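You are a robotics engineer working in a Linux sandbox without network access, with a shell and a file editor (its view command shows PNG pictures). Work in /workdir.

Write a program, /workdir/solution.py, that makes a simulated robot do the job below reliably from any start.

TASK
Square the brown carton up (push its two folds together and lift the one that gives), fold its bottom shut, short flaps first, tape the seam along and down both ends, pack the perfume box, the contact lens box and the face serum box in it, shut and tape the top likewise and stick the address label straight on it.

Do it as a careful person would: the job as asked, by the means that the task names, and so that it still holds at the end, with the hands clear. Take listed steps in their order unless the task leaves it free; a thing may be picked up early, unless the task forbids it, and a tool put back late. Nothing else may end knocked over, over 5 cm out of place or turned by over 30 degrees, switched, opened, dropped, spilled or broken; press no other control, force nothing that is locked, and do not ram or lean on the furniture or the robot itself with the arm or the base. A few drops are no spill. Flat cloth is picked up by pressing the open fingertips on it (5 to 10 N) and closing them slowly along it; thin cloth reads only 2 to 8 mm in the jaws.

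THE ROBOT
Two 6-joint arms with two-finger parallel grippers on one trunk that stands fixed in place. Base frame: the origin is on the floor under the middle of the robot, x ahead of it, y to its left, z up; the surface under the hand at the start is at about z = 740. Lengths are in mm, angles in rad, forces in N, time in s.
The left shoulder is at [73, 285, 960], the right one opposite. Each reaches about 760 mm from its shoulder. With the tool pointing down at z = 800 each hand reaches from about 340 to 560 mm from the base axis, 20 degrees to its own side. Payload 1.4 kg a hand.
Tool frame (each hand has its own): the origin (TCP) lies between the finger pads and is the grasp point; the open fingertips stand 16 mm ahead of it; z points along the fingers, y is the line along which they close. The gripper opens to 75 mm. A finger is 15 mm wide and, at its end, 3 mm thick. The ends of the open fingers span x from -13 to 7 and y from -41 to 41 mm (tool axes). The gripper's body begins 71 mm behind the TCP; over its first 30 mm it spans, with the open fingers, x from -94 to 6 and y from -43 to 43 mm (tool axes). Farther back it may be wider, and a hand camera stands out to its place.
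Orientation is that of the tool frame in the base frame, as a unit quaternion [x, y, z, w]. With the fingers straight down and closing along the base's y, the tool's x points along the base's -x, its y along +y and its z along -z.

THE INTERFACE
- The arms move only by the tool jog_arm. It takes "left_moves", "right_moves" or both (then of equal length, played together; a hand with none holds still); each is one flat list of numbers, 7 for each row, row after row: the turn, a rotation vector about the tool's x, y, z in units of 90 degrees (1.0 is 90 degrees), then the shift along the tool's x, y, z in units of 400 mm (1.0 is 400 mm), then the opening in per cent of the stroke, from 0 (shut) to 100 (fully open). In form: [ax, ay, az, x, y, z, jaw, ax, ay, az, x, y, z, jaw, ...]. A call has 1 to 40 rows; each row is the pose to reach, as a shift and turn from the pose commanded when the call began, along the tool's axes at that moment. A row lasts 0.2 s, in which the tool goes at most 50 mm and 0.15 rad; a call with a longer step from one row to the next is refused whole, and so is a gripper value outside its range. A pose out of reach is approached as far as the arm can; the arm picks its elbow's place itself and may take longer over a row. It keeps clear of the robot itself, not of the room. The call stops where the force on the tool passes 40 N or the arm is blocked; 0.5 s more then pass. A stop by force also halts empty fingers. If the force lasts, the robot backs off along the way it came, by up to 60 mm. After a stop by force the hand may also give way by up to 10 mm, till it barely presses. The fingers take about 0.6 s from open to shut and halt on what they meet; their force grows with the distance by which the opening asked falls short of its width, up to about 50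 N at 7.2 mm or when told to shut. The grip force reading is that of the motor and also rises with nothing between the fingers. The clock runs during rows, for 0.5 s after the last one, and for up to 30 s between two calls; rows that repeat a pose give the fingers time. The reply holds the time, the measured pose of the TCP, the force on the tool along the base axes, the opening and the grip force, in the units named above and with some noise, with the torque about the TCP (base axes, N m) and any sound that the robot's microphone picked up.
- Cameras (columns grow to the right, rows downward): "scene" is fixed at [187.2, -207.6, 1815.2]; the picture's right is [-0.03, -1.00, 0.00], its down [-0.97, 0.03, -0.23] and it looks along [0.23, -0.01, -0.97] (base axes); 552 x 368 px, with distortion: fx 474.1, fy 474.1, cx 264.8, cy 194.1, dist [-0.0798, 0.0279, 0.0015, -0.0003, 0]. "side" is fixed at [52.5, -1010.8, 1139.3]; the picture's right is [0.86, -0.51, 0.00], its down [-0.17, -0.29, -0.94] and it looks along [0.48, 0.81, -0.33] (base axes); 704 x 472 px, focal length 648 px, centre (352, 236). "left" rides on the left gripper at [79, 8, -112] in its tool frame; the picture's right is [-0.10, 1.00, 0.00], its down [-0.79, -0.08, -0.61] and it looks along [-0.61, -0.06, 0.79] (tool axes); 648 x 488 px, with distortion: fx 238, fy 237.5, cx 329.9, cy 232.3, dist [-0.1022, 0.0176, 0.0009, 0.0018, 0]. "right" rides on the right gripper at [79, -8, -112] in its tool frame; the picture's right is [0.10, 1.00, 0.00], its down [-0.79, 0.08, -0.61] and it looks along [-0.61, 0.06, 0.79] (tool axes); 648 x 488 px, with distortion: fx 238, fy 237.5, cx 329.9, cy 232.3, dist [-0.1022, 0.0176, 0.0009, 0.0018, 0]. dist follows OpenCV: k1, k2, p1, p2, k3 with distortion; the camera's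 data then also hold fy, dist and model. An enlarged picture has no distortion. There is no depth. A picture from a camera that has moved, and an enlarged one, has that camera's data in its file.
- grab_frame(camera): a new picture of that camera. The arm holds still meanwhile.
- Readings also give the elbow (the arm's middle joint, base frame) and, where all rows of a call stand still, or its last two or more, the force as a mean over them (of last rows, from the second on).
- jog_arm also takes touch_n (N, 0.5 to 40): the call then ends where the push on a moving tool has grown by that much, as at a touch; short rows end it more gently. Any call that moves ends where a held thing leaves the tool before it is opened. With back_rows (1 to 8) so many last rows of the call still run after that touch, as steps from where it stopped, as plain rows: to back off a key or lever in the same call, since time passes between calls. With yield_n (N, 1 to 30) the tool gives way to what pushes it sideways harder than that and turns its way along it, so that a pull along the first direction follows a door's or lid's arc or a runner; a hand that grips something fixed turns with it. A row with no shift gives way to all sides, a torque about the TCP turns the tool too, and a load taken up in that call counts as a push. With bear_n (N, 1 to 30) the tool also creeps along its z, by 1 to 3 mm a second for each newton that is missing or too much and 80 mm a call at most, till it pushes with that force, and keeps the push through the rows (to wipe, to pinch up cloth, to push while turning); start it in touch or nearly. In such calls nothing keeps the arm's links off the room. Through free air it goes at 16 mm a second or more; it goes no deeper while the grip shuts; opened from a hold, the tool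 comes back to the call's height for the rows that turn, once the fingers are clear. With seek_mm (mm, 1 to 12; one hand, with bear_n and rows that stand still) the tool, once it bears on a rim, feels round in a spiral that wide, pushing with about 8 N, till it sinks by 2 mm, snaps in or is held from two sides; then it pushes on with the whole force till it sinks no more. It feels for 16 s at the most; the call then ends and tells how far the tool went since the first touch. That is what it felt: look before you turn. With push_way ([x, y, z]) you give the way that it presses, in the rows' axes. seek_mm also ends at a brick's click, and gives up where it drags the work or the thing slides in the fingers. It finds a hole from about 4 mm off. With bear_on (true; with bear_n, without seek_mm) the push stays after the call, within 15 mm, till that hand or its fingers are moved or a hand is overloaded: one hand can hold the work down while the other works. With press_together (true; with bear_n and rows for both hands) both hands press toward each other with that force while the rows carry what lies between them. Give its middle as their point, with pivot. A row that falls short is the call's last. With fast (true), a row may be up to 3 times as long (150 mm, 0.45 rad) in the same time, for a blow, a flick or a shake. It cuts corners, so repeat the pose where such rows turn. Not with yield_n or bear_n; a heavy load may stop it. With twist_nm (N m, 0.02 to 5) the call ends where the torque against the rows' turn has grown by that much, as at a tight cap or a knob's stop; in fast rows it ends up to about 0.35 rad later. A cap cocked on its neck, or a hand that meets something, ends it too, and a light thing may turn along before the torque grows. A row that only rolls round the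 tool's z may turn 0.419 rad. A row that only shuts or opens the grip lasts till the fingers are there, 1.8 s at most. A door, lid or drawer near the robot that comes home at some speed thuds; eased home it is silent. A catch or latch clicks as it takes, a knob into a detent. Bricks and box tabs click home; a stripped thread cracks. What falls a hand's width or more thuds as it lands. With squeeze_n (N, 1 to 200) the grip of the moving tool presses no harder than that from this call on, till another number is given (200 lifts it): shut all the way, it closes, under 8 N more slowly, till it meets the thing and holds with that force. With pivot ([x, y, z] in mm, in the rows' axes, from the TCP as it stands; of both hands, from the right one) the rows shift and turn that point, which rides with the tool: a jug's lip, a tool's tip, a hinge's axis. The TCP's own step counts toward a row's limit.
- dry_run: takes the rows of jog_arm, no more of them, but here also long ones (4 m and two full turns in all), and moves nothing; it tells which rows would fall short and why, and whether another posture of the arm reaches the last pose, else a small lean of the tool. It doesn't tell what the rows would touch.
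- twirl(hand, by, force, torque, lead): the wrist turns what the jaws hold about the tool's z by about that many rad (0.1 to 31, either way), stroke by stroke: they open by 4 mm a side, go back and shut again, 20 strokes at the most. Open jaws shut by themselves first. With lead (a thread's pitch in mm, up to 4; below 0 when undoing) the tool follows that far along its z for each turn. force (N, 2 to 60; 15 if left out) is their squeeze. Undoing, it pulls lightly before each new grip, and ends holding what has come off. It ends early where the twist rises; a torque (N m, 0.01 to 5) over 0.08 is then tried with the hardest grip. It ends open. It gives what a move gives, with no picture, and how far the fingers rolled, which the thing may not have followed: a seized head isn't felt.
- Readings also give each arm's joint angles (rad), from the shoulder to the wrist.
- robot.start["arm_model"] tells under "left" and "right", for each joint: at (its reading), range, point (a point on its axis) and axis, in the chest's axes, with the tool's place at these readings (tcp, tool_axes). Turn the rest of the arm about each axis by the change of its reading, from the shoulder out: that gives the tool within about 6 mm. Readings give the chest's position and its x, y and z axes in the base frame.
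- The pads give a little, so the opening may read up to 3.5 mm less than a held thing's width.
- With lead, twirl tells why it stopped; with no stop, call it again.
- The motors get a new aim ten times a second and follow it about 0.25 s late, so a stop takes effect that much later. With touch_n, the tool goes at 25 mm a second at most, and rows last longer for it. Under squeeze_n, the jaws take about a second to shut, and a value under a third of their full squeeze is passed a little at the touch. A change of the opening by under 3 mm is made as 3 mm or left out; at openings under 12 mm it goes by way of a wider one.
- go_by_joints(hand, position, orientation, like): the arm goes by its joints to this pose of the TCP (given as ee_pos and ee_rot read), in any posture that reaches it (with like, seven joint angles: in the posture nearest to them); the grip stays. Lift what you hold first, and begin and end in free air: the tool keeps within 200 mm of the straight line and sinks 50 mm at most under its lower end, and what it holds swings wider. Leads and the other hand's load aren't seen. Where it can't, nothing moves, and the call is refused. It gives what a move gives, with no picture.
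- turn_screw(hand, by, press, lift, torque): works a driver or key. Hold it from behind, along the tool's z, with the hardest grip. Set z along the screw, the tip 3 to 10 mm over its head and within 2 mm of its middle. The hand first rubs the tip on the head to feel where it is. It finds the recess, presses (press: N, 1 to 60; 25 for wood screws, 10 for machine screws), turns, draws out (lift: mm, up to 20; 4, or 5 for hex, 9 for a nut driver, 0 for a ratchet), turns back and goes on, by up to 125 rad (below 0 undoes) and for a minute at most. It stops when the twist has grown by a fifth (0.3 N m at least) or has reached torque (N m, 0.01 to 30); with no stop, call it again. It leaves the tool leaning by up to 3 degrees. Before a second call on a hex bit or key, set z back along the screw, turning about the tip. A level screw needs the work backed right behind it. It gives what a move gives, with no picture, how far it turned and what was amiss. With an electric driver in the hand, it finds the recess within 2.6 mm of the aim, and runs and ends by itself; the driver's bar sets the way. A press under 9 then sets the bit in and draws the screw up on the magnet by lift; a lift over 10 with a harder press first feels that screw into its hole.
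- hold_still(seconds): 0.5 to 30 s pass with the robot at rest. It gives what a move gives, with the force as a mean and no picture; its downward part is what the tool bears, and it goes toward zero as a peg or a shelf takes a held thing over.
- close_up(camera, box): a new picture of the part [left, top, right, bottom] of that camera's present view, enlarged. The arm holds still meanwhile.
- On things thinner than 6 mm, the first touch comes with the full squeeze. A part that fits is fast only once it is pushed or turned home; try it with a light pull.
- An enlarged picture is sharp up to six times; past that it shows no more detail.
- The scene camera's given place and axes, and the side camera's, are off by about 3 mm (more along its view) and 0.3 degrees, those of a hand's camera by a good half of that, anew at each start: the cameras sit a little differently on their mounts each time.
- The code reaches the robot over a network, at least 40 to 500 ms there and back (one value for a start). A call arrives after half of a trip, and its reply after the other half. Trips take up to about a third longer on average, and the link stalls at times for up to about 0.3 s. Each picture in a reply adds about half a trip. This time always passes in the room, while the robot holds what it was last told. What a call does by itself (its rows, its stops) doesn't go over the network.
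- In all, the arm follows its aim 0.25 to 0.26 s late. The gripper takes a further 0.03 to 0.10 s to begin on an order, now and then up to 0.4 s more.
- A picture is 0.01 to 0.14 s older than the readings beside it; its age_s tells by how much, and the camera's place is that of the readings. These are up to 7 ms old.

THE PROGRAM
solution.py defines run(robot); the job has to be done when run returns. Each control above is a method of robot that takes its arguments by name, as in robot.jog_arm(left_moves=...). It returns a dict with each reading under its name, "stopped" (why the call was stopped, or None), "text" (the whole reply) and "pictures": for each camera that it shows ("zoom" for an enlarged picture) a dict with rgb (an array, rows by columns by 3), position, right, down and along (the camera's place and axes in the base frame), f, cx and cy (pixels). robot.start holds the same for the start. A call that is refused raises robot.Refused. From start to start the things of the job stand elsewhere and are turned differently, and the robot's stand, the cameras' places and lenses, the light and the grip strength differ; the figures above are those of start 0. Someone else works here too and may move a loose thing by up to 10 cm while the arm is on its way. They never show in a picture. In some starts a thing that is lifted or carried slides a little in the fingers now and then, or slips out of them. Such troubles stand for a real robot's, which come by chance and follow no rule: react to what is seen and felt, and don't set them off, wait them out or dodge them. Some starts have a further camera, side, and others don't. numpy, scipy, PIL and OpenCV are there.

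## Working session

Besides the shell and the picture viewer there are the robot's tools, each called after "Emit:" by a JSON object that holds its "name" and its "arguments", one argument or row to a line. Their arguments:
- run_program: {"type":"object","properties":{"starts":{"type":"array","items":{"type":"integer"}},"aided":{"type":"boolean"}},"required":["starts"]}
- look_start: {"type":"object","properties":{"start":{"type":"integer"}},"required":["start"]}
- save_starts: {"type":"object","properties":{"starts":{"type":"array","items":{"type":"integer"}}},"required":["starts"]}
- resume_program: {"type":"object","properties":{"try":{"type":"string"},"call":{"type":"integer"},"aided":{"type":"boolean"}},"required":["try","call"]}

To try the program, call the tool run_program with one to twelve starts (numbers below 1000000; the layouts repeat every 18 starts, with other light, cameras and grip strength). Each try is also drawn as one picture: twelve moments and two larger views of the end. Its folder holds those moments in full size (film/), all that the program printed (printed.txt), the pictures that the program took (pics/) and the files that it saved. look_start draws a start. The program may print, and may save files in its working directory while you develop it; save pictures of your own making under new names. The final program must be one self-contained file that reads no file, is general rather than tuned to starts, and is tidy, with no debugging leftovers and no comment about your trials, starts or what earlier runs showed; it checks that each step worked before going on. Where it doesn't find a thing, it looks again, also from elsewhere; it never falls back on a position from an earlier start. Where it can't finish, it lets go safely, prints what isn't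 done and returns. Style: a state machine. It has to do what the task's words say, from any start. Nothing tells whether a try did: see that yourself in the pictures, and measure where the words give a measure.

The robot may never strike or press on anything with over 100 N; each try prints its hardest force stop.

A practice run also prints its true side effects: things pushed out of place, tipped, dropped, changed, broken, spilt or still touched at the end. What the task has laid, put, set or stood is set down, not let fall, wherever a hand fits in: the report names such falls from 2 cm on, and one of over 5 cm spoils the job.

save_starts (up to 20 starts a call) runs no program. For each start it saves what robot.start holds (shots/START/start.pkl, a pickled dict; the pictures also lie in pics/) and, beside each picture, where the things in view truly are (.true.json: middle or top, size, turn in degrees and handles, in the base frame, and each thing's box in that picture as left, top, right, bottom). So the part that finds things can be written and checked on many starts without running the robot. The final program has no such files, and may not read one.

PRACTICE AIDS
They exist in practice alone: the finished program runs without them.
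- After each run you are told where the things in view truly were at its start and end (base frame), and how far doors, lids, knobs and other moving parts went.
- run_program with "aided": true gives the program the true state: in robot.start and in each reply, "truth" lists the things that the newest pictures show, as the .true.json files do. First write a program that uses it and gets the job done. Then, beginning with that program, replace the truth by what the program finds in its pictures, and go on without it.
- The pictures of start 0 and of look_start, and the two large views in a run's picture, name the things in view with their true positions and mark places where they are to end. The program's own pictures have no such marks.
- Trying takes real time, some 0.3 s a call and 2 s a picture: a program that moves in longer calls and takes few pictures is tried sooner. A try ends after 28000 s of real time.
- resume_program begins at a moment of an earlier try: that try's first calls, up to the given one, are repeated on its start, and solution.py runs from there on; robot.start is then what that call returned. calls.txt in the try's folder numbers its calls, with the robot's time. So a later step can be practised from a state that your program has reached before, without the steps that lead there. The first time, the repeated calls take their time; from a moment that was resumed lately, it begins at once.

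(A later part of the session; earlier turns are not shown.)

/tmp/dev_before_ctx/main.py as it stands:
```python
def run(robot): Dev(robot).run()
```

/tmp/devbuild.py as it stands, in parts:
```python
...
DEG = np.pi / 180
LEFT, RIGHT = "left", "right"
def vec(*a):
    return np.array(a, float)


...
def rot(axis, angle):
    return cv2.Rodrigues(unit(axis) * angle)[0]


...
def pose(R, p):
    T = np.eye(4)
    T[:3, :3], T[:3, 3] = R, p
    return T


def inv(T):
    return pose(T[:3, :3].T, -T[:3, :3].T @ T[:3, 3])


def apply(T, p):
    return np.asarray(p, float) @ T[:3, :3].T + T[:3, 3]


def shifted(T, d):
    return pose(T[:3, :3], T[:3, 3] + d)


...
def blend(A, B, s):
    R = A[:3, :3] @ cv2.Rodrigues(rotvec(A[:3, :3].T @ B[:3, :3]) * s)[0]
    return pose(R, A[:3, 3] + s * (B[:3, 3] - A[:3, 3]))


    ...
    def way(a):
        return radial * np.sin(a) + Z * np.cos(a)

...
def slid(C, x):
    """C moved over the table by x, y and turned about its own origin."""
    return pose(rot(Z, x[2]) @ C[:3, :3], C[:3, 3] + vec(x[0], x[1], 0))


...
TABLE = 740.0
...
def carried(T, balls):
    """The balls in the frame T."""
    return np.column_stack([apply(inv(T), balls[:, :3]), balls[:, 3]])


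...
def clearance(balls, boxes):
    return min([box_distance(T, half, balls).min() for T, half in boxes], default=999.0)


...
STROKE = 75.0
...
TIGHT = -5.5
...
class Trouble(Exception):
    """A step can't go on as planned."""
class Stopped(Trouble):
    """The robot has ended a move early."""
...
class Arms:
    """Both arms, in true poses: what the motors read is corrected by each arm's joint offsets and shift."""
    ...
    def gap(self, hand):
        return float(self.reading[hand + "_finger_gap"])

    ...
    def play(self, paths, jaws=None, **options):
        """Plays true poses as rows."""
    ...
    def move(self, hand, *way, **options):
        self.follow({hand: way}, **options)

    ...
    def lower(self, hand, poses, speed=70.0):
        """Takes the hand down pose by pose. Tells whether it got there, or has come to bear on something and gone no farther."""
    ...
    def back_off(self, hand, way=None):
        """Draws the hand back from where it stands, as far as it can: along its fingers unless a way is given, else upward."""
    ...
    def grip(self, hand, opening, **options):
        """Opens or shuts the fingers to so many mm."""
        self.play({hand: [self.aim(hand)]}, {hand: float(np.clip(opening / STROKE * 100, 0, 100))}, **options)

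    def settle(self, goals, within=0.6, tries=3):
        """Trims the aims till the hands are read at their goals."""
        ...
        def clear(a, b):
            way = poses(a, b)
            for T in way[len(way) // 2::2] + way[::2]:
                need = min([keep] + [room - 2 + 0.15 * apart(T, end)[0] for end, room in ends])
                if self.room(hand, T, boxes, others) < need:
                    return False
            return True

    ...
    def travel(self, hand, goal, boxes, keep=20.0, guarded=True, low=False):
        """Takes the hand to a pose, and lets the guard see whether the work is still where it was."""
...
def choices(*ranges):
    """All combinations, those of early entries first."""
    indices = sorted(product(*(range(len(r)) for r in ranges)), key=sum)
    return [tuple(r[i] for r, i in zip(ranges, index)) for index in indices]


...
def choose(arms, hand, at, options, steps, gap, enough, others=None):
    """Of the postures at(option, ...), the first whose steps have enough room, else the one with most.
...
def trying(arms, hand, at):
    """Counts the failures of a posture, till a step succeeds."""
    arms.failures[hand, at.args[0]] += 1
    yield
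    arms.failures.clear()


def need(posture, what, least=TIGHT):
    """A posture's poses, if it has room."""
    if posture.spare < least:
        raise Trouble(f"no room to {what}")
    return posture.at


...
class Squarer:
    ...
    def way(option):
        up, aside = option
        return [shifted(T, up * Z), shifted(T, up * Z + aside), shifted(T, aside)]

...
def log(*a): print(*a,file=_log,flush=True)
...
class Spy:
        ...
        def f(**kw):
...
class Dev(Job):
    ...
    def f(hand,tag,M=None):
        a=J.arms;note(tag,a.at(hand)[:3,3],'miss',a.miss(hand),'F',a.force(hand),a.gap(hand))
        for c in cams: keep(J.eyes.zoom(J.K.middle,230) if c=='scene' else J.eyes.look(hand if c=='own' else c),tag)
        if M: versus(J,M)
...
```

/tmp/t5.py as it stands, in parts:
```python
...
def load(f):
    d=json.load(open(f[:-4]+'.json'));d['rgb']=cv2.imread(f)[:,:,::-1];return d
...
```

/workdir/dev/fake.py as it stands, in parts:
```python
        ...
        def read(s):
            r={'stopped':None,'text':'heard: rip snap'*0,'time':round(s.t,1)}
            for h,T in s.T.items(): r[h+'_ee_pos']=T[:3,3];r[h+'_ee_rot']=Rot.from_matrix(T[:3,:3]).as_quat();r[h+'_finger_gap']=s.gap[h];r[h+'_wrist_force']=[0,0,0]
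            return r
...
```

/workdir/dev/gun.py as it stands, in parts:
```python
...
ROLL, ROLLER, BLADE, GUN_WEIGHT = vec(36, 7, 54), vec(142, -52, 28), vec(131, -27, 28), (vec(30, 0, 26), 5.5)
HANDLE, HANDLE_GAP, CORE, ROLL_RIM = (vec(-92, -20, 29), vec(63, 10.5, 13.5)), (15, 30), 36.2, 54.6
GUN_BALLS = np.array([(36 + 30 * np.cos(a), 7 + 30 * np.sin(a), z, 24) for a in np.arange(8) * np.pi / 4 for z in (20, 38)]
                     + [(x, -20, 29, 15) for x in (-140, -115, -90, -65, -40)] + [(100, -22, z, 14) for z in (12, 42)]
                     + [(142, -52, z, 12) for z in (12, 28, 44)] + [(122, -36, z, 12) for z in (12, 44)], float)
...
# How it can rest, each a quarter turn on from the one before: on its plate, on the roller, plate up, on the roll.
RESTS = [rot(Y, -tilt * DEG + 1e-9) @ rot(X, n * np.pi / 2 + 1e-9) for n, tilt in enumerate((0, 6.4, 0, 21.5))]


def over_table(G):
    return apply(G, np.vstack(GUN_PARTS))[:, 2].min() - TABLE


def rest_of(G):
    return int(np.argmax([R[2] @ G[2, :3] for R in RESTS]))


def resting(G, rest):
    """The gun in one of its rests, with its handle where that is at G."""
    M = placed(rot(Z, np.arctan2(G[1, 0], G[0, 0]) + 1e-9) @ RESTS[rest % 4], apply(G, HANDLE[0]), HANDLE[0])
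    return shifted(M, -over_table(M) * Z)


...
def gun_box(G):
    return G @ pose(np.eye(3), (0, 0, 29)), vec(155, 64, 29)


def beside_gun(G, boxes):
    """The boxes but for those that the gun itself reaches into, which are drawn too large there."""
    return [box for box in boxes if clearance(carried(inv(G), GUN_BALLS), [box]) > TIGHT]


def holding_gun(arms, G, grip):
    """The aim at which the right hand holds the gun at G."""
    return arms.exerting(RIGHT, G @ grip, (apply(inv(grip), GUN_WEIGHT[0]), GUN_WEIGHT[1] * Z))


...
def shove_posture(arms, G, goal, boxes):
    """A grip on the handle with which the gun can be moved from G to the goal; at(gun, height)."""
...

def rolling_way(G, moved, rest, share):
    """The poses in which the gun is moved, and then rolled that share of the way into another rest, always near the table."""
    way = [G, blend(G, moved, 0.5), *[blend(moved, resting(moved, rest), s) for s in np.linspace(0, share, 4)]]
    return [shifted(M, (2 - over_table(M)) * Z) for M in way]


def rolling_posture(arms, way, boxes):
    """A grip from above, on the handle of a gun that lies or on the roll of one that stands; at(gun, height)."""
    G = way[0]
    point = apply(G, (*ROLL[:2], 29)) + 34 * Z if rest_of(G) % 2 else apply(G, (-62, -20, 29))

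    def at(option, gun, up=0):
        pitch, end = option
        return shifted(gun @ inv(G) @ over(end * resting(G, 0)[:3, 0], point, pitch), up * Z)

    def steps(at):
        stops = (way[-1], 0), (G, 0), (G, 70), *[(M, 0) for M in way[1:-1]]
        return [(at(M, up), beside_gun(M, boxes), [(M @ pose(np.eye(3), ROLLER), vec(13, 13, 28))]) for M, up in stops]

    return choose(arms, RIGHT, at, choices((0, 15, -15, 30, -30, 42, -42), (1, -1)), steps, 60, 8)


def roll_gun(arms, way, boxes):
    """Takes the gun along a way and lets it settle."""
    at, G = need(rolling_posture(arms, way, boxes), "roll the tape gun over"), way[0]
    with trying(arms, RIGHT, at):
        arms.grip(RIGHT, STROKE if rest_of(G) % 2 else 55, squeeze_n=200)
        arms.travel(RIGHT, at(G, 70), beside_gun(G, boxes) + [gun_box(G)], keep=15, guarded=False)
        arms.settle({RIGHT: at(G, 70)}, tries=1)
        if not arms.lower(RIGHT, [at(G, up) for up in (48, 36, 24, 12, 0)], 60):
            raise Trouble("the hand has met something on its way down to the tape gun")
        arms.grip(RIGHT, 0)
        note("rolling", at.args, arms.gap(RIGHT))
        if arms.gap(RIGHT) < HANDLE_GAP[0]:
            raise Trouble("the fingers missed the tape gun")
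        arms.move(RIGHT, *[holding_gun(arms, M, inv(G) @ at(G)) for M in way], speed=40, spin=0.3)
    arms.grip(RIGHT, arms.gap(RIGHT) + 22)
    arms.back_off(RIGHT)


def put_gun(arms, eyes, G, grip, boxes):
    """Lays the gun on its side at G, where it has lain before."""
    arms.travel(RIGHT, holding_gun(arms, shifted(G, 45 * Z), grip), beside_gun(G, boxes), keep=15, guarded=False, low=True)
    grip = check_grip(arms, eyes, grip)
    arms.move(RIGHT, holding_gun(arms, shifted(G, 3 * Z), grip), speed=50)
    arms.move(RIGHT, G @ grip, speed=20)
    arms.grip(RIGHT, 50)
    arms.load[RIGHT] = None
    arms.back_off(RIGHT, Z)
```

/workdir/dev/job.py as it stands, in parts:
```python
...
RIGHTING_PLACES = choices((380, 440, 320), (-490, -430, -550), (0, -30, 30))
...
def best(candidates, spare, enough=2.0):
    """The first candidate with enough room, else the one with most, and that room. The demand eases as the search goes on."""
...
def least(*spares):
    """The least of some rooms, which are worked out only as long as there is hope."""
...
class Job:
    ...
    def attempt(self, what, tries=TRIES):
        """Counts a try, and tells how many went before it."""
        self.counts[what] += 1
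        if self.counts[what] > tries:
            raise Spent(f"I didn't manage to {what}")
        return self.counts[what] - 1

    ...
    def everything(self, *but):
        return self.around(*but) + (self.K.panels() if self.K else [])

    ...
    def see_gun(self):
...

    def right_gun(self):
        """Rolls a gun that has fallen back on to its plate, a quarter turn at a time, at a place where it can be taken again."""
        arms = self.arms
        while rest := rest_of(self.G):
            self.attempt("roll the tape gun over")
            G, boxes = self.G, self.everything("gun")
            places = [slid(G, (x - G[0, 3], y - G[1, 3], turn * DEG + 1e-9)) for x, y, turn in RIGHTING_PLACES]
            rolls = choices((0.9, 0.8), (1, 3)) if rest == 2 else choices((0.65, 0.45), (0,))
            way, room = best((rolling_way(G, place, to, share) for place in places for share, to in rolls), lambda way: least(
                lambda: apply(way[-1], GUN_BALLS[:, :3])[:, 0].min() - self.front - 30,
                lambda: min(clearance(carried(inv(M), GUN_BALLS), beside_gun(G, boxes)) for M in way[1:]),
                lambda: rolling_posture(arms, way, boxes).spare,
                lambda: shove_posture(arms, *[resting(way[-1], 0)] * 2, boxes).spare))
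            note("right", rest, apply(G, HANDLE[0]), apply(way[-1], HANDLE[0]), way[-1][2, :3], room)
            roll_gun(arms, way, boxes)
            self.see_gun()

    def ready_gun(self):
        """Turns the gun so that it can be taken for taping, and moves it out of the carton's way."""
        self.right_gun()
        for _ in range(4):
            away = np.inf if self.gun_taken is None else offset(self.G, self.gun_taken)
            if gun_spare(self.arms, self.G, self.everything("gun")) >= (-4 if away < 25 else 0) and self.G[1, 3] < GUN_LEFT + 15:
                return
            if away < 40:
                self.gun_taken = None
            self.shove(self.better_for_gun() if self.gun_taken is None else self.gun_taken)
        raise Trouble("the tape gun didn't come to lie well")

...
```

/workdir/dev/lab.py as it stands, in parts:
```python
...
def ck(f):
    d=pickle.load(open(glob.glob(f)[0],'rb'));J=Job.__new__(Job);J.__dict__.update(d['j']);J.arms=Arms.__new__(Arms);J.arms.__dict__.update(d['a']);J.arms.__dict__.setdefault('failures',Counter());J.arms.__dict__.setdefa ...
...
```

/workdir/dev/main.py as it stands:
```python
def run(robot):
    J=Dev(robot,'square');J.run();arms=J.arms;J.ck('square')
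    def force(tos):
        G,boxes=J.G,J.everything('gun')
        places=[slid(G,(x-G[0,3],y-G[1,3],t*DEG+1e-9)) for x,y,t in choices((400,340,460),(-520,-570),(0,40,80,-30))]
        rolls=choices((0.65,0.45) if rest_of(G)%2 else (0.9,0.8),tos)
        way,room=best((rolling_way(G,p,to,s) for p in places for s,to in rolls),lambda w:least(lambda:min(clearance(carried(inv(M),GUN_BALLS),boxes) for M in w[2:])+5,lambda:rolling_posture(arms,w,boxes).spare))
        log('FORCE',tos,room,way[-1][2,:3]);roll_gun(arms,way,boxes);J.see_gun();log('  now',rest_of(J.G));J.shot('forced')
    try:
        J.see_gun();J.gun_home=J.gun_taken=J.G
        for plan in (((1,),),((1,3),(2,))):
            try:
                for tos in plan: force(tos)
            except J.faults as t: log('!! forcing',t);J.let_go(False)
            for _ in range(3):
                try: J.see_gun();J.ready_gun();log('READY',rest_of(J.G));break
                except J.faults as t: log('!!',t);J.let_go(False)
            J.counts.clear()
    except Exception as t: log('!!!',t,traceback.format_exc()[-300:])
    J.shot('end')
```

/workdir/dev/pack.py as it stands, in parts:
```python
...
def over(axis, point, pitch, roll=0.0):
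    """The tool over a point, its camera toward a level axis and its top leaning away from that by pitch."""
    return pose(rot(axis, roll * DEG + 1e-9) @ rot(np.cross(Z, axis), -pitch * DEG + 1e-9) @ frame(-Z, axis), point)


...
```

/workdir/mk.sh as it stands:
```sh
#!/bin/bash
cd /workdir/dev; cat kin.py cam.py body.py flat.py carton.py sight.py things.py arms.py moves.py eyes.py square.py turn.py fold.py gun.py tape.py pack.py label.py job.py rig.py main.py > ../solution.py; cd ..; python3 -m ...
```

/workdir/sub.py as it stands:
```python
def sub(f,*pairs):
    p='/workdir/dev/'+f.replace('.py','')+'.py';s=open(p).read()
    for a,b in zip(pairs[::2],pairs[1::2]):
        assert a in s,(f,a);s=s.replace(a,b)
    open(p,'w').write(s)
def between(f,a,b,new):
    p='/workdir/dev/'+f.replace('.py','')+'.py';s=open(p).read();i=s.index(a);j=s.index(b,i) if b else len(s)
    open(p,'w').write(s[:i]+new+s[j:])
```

```bash
cd /workdir && cat > /tmp/e.py <<'E'
from sub import *
between('gun', "def rolling_posture(arms, way, boxes):", "def roll_gun(", '''def rolling_posture(arms, way, boxes):
    """A grip from above, on the roll of a gun that stands or on the handle of one that lies; at(gun, height)."""
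    G = way[0]
    point = apply(G, (*ROLL[:2], 29)) + 34 * Z if rest_of(G) % 2 else apply(G, (-62, -20, 29))

    def at(option, gun, up=0):
        roll, pitch, end = option
        return shifted(gun @ inv(G) @ over(end * resting(G, 0)[:3, 0], point, pitch, roll), up * Z)

    def parts(M):
        return [(M @ pose(np.eye(3), ROLLER), vec(13, 13, 28)), (M @ pose(np.eye(3), (*ROLL[:2], 29)), vec(50, 50, 24))]

    def steps(at):
        stops = (way[-1], 0), (G, 0), (G, 70), *[(M, 0) for M in way[1:-1]]
        return [(at(M, up), beside_gun(M, boxes), parts(M)) for M, up in stops]

    options = choices((0,) if rest_of(G) % 2 else (0, 20, -20), (0, 15, -15, 30, -30, 42, -42), (1, -1))
    return choose(arms, RIGHT, at, options, steps, 64 if rest_of(G) % 2 else 44, 8)


''')
sub('job', "choices((0.9, 0.8), (1, 3))", "choices((1.05, 0.95), (1, 3))")
sub('main', "(0.9,0.8),tos)", "(1.05,0.95),tos)", "J.run();arms=J.arms;J.ck('square')", "J.run();arms=J.arms", "(((1,),),((1,3),(2,)))", "(((1,3),(2,)),((1,),))", "(0,40,80,-30)", "(0,40,80,-30,-60)")
E
PYTHONPATH=. python3 /tmp/e.py && sed -i "s/J=Dev(robot,'square');J.run();arms=J.arms/J=Dev(robot,resume=('117_start9026',77));arms=J.arms/" dev/main.py && ./mk.sh && cat > /tmp/t2.py <<'E'
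exec(open('/workdir/dev/lab.py').read())
note=lambda *x:print(*x)
J=ck('runs/117_start9026/square_77.ck');A=J.arms;G0=J.G
class Done(Exception):pass
def roll_gun(arms,way,boxes):
    p=rolling_posture(arms,way,boxes);print('   ',p.at.args,round(p.spare));raise Done
import time
for rest in (1,2,3):
  for yaw in (20,70,120,170):
    J.G=resting(pose(rot(Z,yaw*DEG),(450,-430,TABLE)),rest);J.counts.clear();J.K=None;t=time.time();note=lambda *x:print(rest,yaw,round(x[-1]),x[-2],end='')
    try: J.right_gun()
    except Done: print(round(time.time()-t),end='s ')
E
python3 /tmp/t2.py
```

```text
1 20 8 [0.  0.5 0.9]    ((0, -15, -1),) 8
0s 1 70 8 [0.  0.5 0.9]    ((0, 15, 1),) 8
0s 1 120 8 [0.  0.5 0.9]    ((0, 0, 1),) 8
0s 1 170 5 [0.  0.5 0.9]    ((0, -15, 1),) 8
0s 2 20 3 [ 0.4 -0.9 -0.1]    ((20, -15, -1),) 3
1s 2 70 -4 [ 0.4 -0.9 -0.1]    ((-20, -30, 1),) -4
13s 2 120 8 [ 0.4 -0.9  0.1]    ((-20, -30, 1),) 8
3s 2 170 8 [ 0.4 -0.9  0.1]    ((-20, -30, 1),) 8
0s 3 20 4 [ 0.1 -0.5  0.9]    ((0, -30, -1),) 8
0s 3 70 8 [ 0.2 -0.7  0.6]    ((0, -15, 1),) 8
1s 3 120 8 [ 0.1 -0.5  0.9]    ((0, -15, 1),) 8
0s 3 170 8 [ 0.1 -0.5  0.9]    ((0, 0, 1),) 8
0s 
```

Emit:
{"name": "resume_program", "arguments": {
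  "try": "117_start9026",
  "call": 77
}}

```text
start 9026: the program ran to its end; ended at 602 s after 162 calls; force stops 0; side effects: lp gun on the floor; picture: runs/118_start9026/film.png
truly, at the start (base frame, mm): brown carton middle [340.0, -108.0, 742.0], turned -79.0 degrees; perfume box middle [357.0, 194.0, 758.0], turned 119.0 degrees; brown carton inside top [296.0, -117.0, 818.0], turned -79.0 degrees; contact lens box middle [272.0, 184.0, 753.0], turned 95.0 degrees; face serum box middle [526.0, 264.0, 757.0], turned -100.0 degrees; address label middle [535.0, 101.0, 815.0], turned -118.0 degrees; brown carton left wall middle [334.0, -79.0, 748.0], turned to 2.0 degrees (shut 90.0, open 0.0); brown carton left bottom flap middle [251.0, -96.0, 748.0], turned to 0.0 degrees (shut 90.0, open 0.0); brown carton front bottom flap middle [253.0, -126.0, 742.0], turned to 0.0 degrees (shut 90.0, open 0.0); brown carton left top flap middle [417.0, -62.0, 748.0], turned to 0.0 degrees (shut 90.0, open 0.0); brown carton front top flap middle [427.0, -91.0, 742.0], turned to 0.0 degrees (shut 90.0, open 0.0); brown carton back wall middle [370.0, -255.0, 751.0], turned to 178.0 degrees (shut 90.0, open 0.0); brown carton back bottom flap middle [283.0, -273.0, 751.0], turned to 0.0 degrees (shut 90.0, open 0.0); brown carton back top flap middle [457.0, -238.0, 751.0], turned to 0.0 degrees (shut 90.0, open 0.0); brown carton right wall middle [376.0, -285.0, 744.0], turned to 2.0 degrees (shut 90.0, open 0.0); brown carton right bottom flap middle [293.0, -302.0, 744.0], turned to -0.0 degrees (shut 90.0, open 0.0)
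truly, at the end (base frame, mm): perfume box middle [357.0, 194.0, 758.0], turned 119.0 degrees; brown carton inside top [296.0, -117.0, 818.0], turned -79.0 degrees; contact lens box middle [272.0, 184.0, 753.0], turned 95.0 degrees; face serum box middle [526.0, 264.0, 757.0], turned -100.0 degrees; address label middle [535.0, 101.0, 815.0], turned -118.0 degrees; brown carton right bottom flap middle [293.0, -302.0, 744.0], turned to -0.0 degrees (shut 90.0, open 0.0); brown carton back bottom flap middle [283.0, -273.0, 751.0], turned to 0.0 degrees (shut 90.0, open 0.0); brown carton right wall middle [376.0, -285.0, 744.0], turned to 2.0 degrees (shut 90.0, open 0.0)
truly, parts that move: brown carton left wall turns from 90 (shut) to 0 (open) degrees: 2 at the start, 2 to 2 on the way, 2 at the end; brown carton left bottom flap turns from 90 (shut) to 0 (open) degrees: 0 at the start, 0 to 0 on the way, 0 at the end; brown carton front bottom flap turns from 90 (shut) to 0 (open) degrees: 0 at the start, 0 to 0 on the way, 0 at the end; brown carton left top flap turns from 90 (shut) to 0 (open) degrees: 0 at the start, 0 to 0 on the way, 0 at the end; brown carton front top flap turns from 90 (shut) to 0 (open) degrees: 0 at the start, 0 to 0 on the way, 0 at the end; brown carton back wall turns from 90 (shut) to 0 (open) degrees: 178 at the start, 178 to 178 on the way, 178 at the end; brown carton back bottom flap turns from 90 (shut) to 0 (open) degrees: 0 at the start, 0 to 0 on the way, 0 at the end; brown carton back top flap turns from 90 (shut) to 0 (open) degrees: 0 at the start, 0 to 0 on the way, 0 at the end
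```

```bash
cd /workdir && grep -v "  . gun \|handle" runs/118_start9026/log.txt | cut -c1-130 | head -30; python3 - <<'E'
import cv2,glob,numpy as np
fs=sorted(glob.glob('runs/118_start9026/pics/*.png'),key=lambda f:int(f.split('/')[-1].split('_')[0]))
fs=[f for f in fs if 'scene' in f][:6]
ims=[cv2.resize(cv2.imread(f),(420,280)) for f in fs];ims+=[ims[0]*0]*(6-len(ims))
cv2.imwrite('/tmp/a.png',np.vstack([np.hstack(ims[:3]),np.hstack(ims[3:])]))
E
```

```text
  . see gun 0.86 0.71
FORCE (1, 3) 0.8789373345617575 [ 0.4 -0.9  0.1]
  . rolling [[ 0  0 -1]] 21.8
  .thud, thud
!! forcing I can't find the tape gun
!! I can't find the tape gun
!! I can't find the tape gun
!! I can't find the tape gun
FORCE (1,) 0.673757823334995 [0.1 1.  0.1]
  . rolling [[ 20 -15  -1]] 0.0
!! forcing the fingers missed the tape gun
!! I can't find the tape gun
!! I can't find the tape gun
!! I can't find the tape gun
```

View /tmp/a.png

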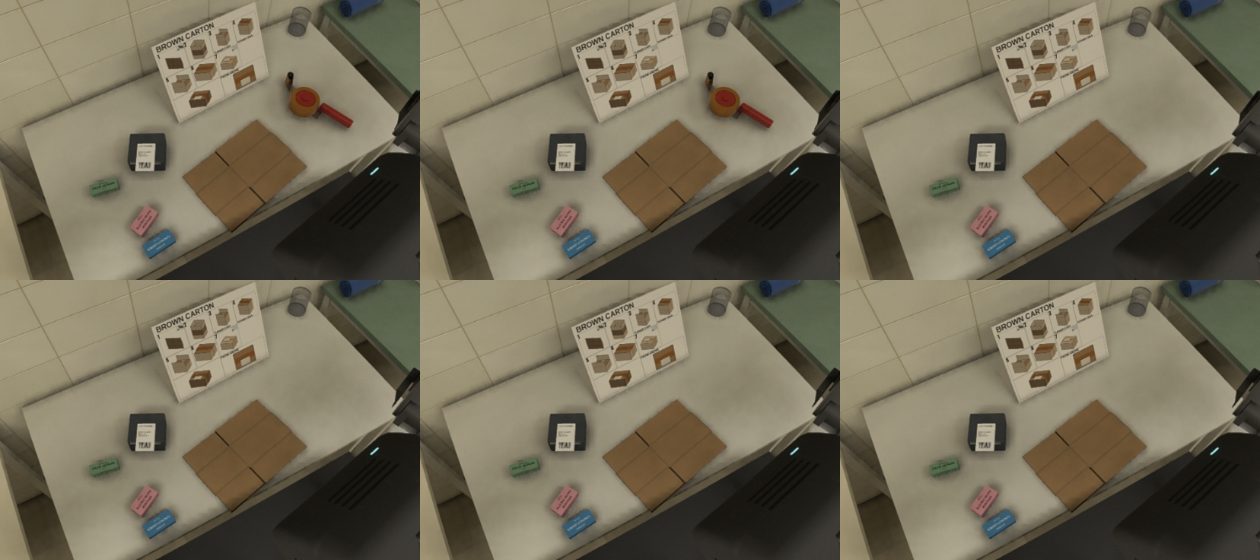

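```bash
cd /workdir && cat > /tmp/e.py <<'E'
from sub import *
between('gun', "def rolling_way(", "def put_gun(", '''def tipping_way(G, moved, share):
    """The poses in which a standing gun is moved, and then tipped that share of the way on to its plate, always near the table."""
    way = [G, blend(G, moved, 0.5), *[blend(moved, resting(moved, 0), s) for s in np.linspace(0, share, 4)]]
    return [shifted(M, (2 - over_table(M)) * Z) for M in way]


def tipping_posture(arms, way, boxes):
    """A grip from above on the roll of a standing gun; at(gun, height)."""
    G = way[0]

    def at(option, gun, up=0):
        pitch, end = option
        return shifted(gun @ inv(G) @ over(end * resting(G, 0)[:3, 0], apply(G, (*ROLL[:2], 29)) + 34 * Z, pitch), up * Z)

    def steps(at):
        stops = (way[-1], 0), (G, 0), (G, 70), *[(M, 0) for M in way[1:-1]]
        return [(at(M, up), beside_gun(M, boxes), [(M @ pose(np.eye(3), ROLLER), vec(13, 13, 28))]) for M, up in stops]

    return choose(arms, RIGHT, at, choices((0, 15, -15, 30, -30, 42, -42), (1, -1)), steps, 64, 8)


def tip_gun(arms, way, boxes):
    """Takes a standing gun along such a way and lets it settle."""
    at, G = need(tipping_posture(arms, way, boxes), "lay the tape gun on its side"), way[0]
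    with trying(arms, RIGHT, at):
        arms.grip(RIGHT, STROKE, squeeze_n=200)
        arms.travel(RIGHT, at(G, 70), beside_gun(G, boxes) + [gun_box(G)], keep=15, guarded=False)
        arms.settle({RIGHT: at(G, 70)}, tries=1)
        if not arms.lower(RIGHT, [at(G, up) for up in (48, 36, 24, 12, 0)], 60):
            raise Trouble("the hand has met something on its way down to the tape gun")
        arms.grip(RIGHT, 0)
        note("tipping", at.args, arms.gap(RIGHT))
        if arms.gap(RIGHT) < 45:
            raise Trouble("the fingers missed the tape gun's roll")
        arms.move(RIGHT, *[holding_gun(arms, M, inv(G) @ at(G)) for M in way], speed=40, spin=0.3)
    arms.grip(RIGHT, STROKE)
    arms.back_off(RIGHT)


''')
sub('gun', "RESTS[rest % 4]", "RESTS[rest]", "def rest_of(G):", "def rest_of(G):",
 "for n, tilt in enumerate((0, 6.4, 0, 21.5))]\n", "for n, tilt in enumerate((0, 6.4, 0, 21.5))]\nPLATE_UP = 2\n")
between('job', "    def right_gun(self):", "    def ready_gun(self):", '''    def right_gun(self):
        """Lays a gun that has fallen and stands on edge back on its plate, at a place where it can be taken again."""
        arms = self.arms
        while rest_of(self.G):
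            self.attempt("lay the tape gun on its side")
            if rest_of(self.G) == PLATE_UP:
                raise Trouble("the tape gun lies plate up")
            G, boxes = self.G, self.everything("gun")

            def spare(way):
                laid = resting(way[-1], 0)
                return least(lambda: apply(laid, GUN_BALLS[:, :3])[:, 0].min() - self.front - 50,
                             lambda: min(clearance(carried(inv(M), GUN_BALLS), beside_gun(G, boxes)) for M in (*way[1:], laid)),
                             lambda: tipping_posture(arms, way, boxes).spare, lambda: shove_posture(arms, laid, laid, boxes).spare)

            places = [slid(G, (x - G[0, 3], y - G[1, 3], turn * DEG + 1e-9)) for x, y, turn in RIGHTING_PLACES]
            way, room = best((tipping_way(G, place, share) for place in places for share in (0.65, 0.45)), spare)
            note("right", rest_of(G), apply(G, HANDLE[0]), apply(way[-1], HANDLE[0]), way[-1][2, :3], room)
            if room < TIGHT:
                raise Trouble("no room to lay the tape gun on its side")
            tip_gun(arms, way, boxes)
            self.see_gun()

''')
E
PYTHONPATH=. python3 /tmp/e.py && cat > dev/main.py <<'E'
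def run(robot):
    J=Dev(robot);arms=J.arms;play=Arms.play;rng=np.random.default_rng(int(robot.start['right_ee_pos'][0]*100))
    plan=[(0,rng.uniform(.6,1)) if rng.random()<.7 else (1,rng.uniform(.35,.6))]
    def p(s,paths,jaws=None,**o):
        names=[f.name for f in traceback.extract_stack()]
        if plan and s.load[RIGHT] is not None and J.grip is not None and RIGHT in paths and 'travel' in names and ('lay','put_gun')[plan[0][0]] in names:
            f=plan.pop()[1];n=max(1,int(len(paths[RIGHT])*f));play(s,{RIGHT:paths[RIGHT][:n]},jaws,**o)
            log('DROP',names[-4],round(f,2),(s.at(RIGHT)@inv(J.grip))[:3].round(1).tolist());s.grip(RIGHT,50);s.load[RIGHT]=None
            raise Stopped('test drop')
        return play(s,paths,jaws,**o)
    Arms.play=p
    J.run()
E
./mk.sh && sed -i 's/roll_gun/tip_gun/; s/rolling_posture/tipping_posture/; s/for rest in (1,2,3)/for rest in (1,3)/' /tmp/t2.py && python3 /tmp/t2.py | tr '\n' ' '
```

```text
1 20 3 [0.  0.5 0.9]    ((-15, -1),) 8 0s 1 70 8 [0.  0.5 0.9]    ((15, 1),) 8 0s 1 120 8 [0.  0.5 0.9]    ((0, 1),) 8 0s 1 170 8 [0.  0.5 0.9]    ((0, 1),) 8 0s 3 20 8 [ 0.2 -0.7  0.6]    ((-42, -1),) 8 0s 3 70 8 [ 0.2 -0.7  0.6]    ((-15, 1),) 8 1s 3 120 8 [ 0.1 -0.5  0.9]    ((-15, 1),) 8 0s 3 170 8 [ 0.1 -0.5  0.9]    ((0, 1),) 8 0s 
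```

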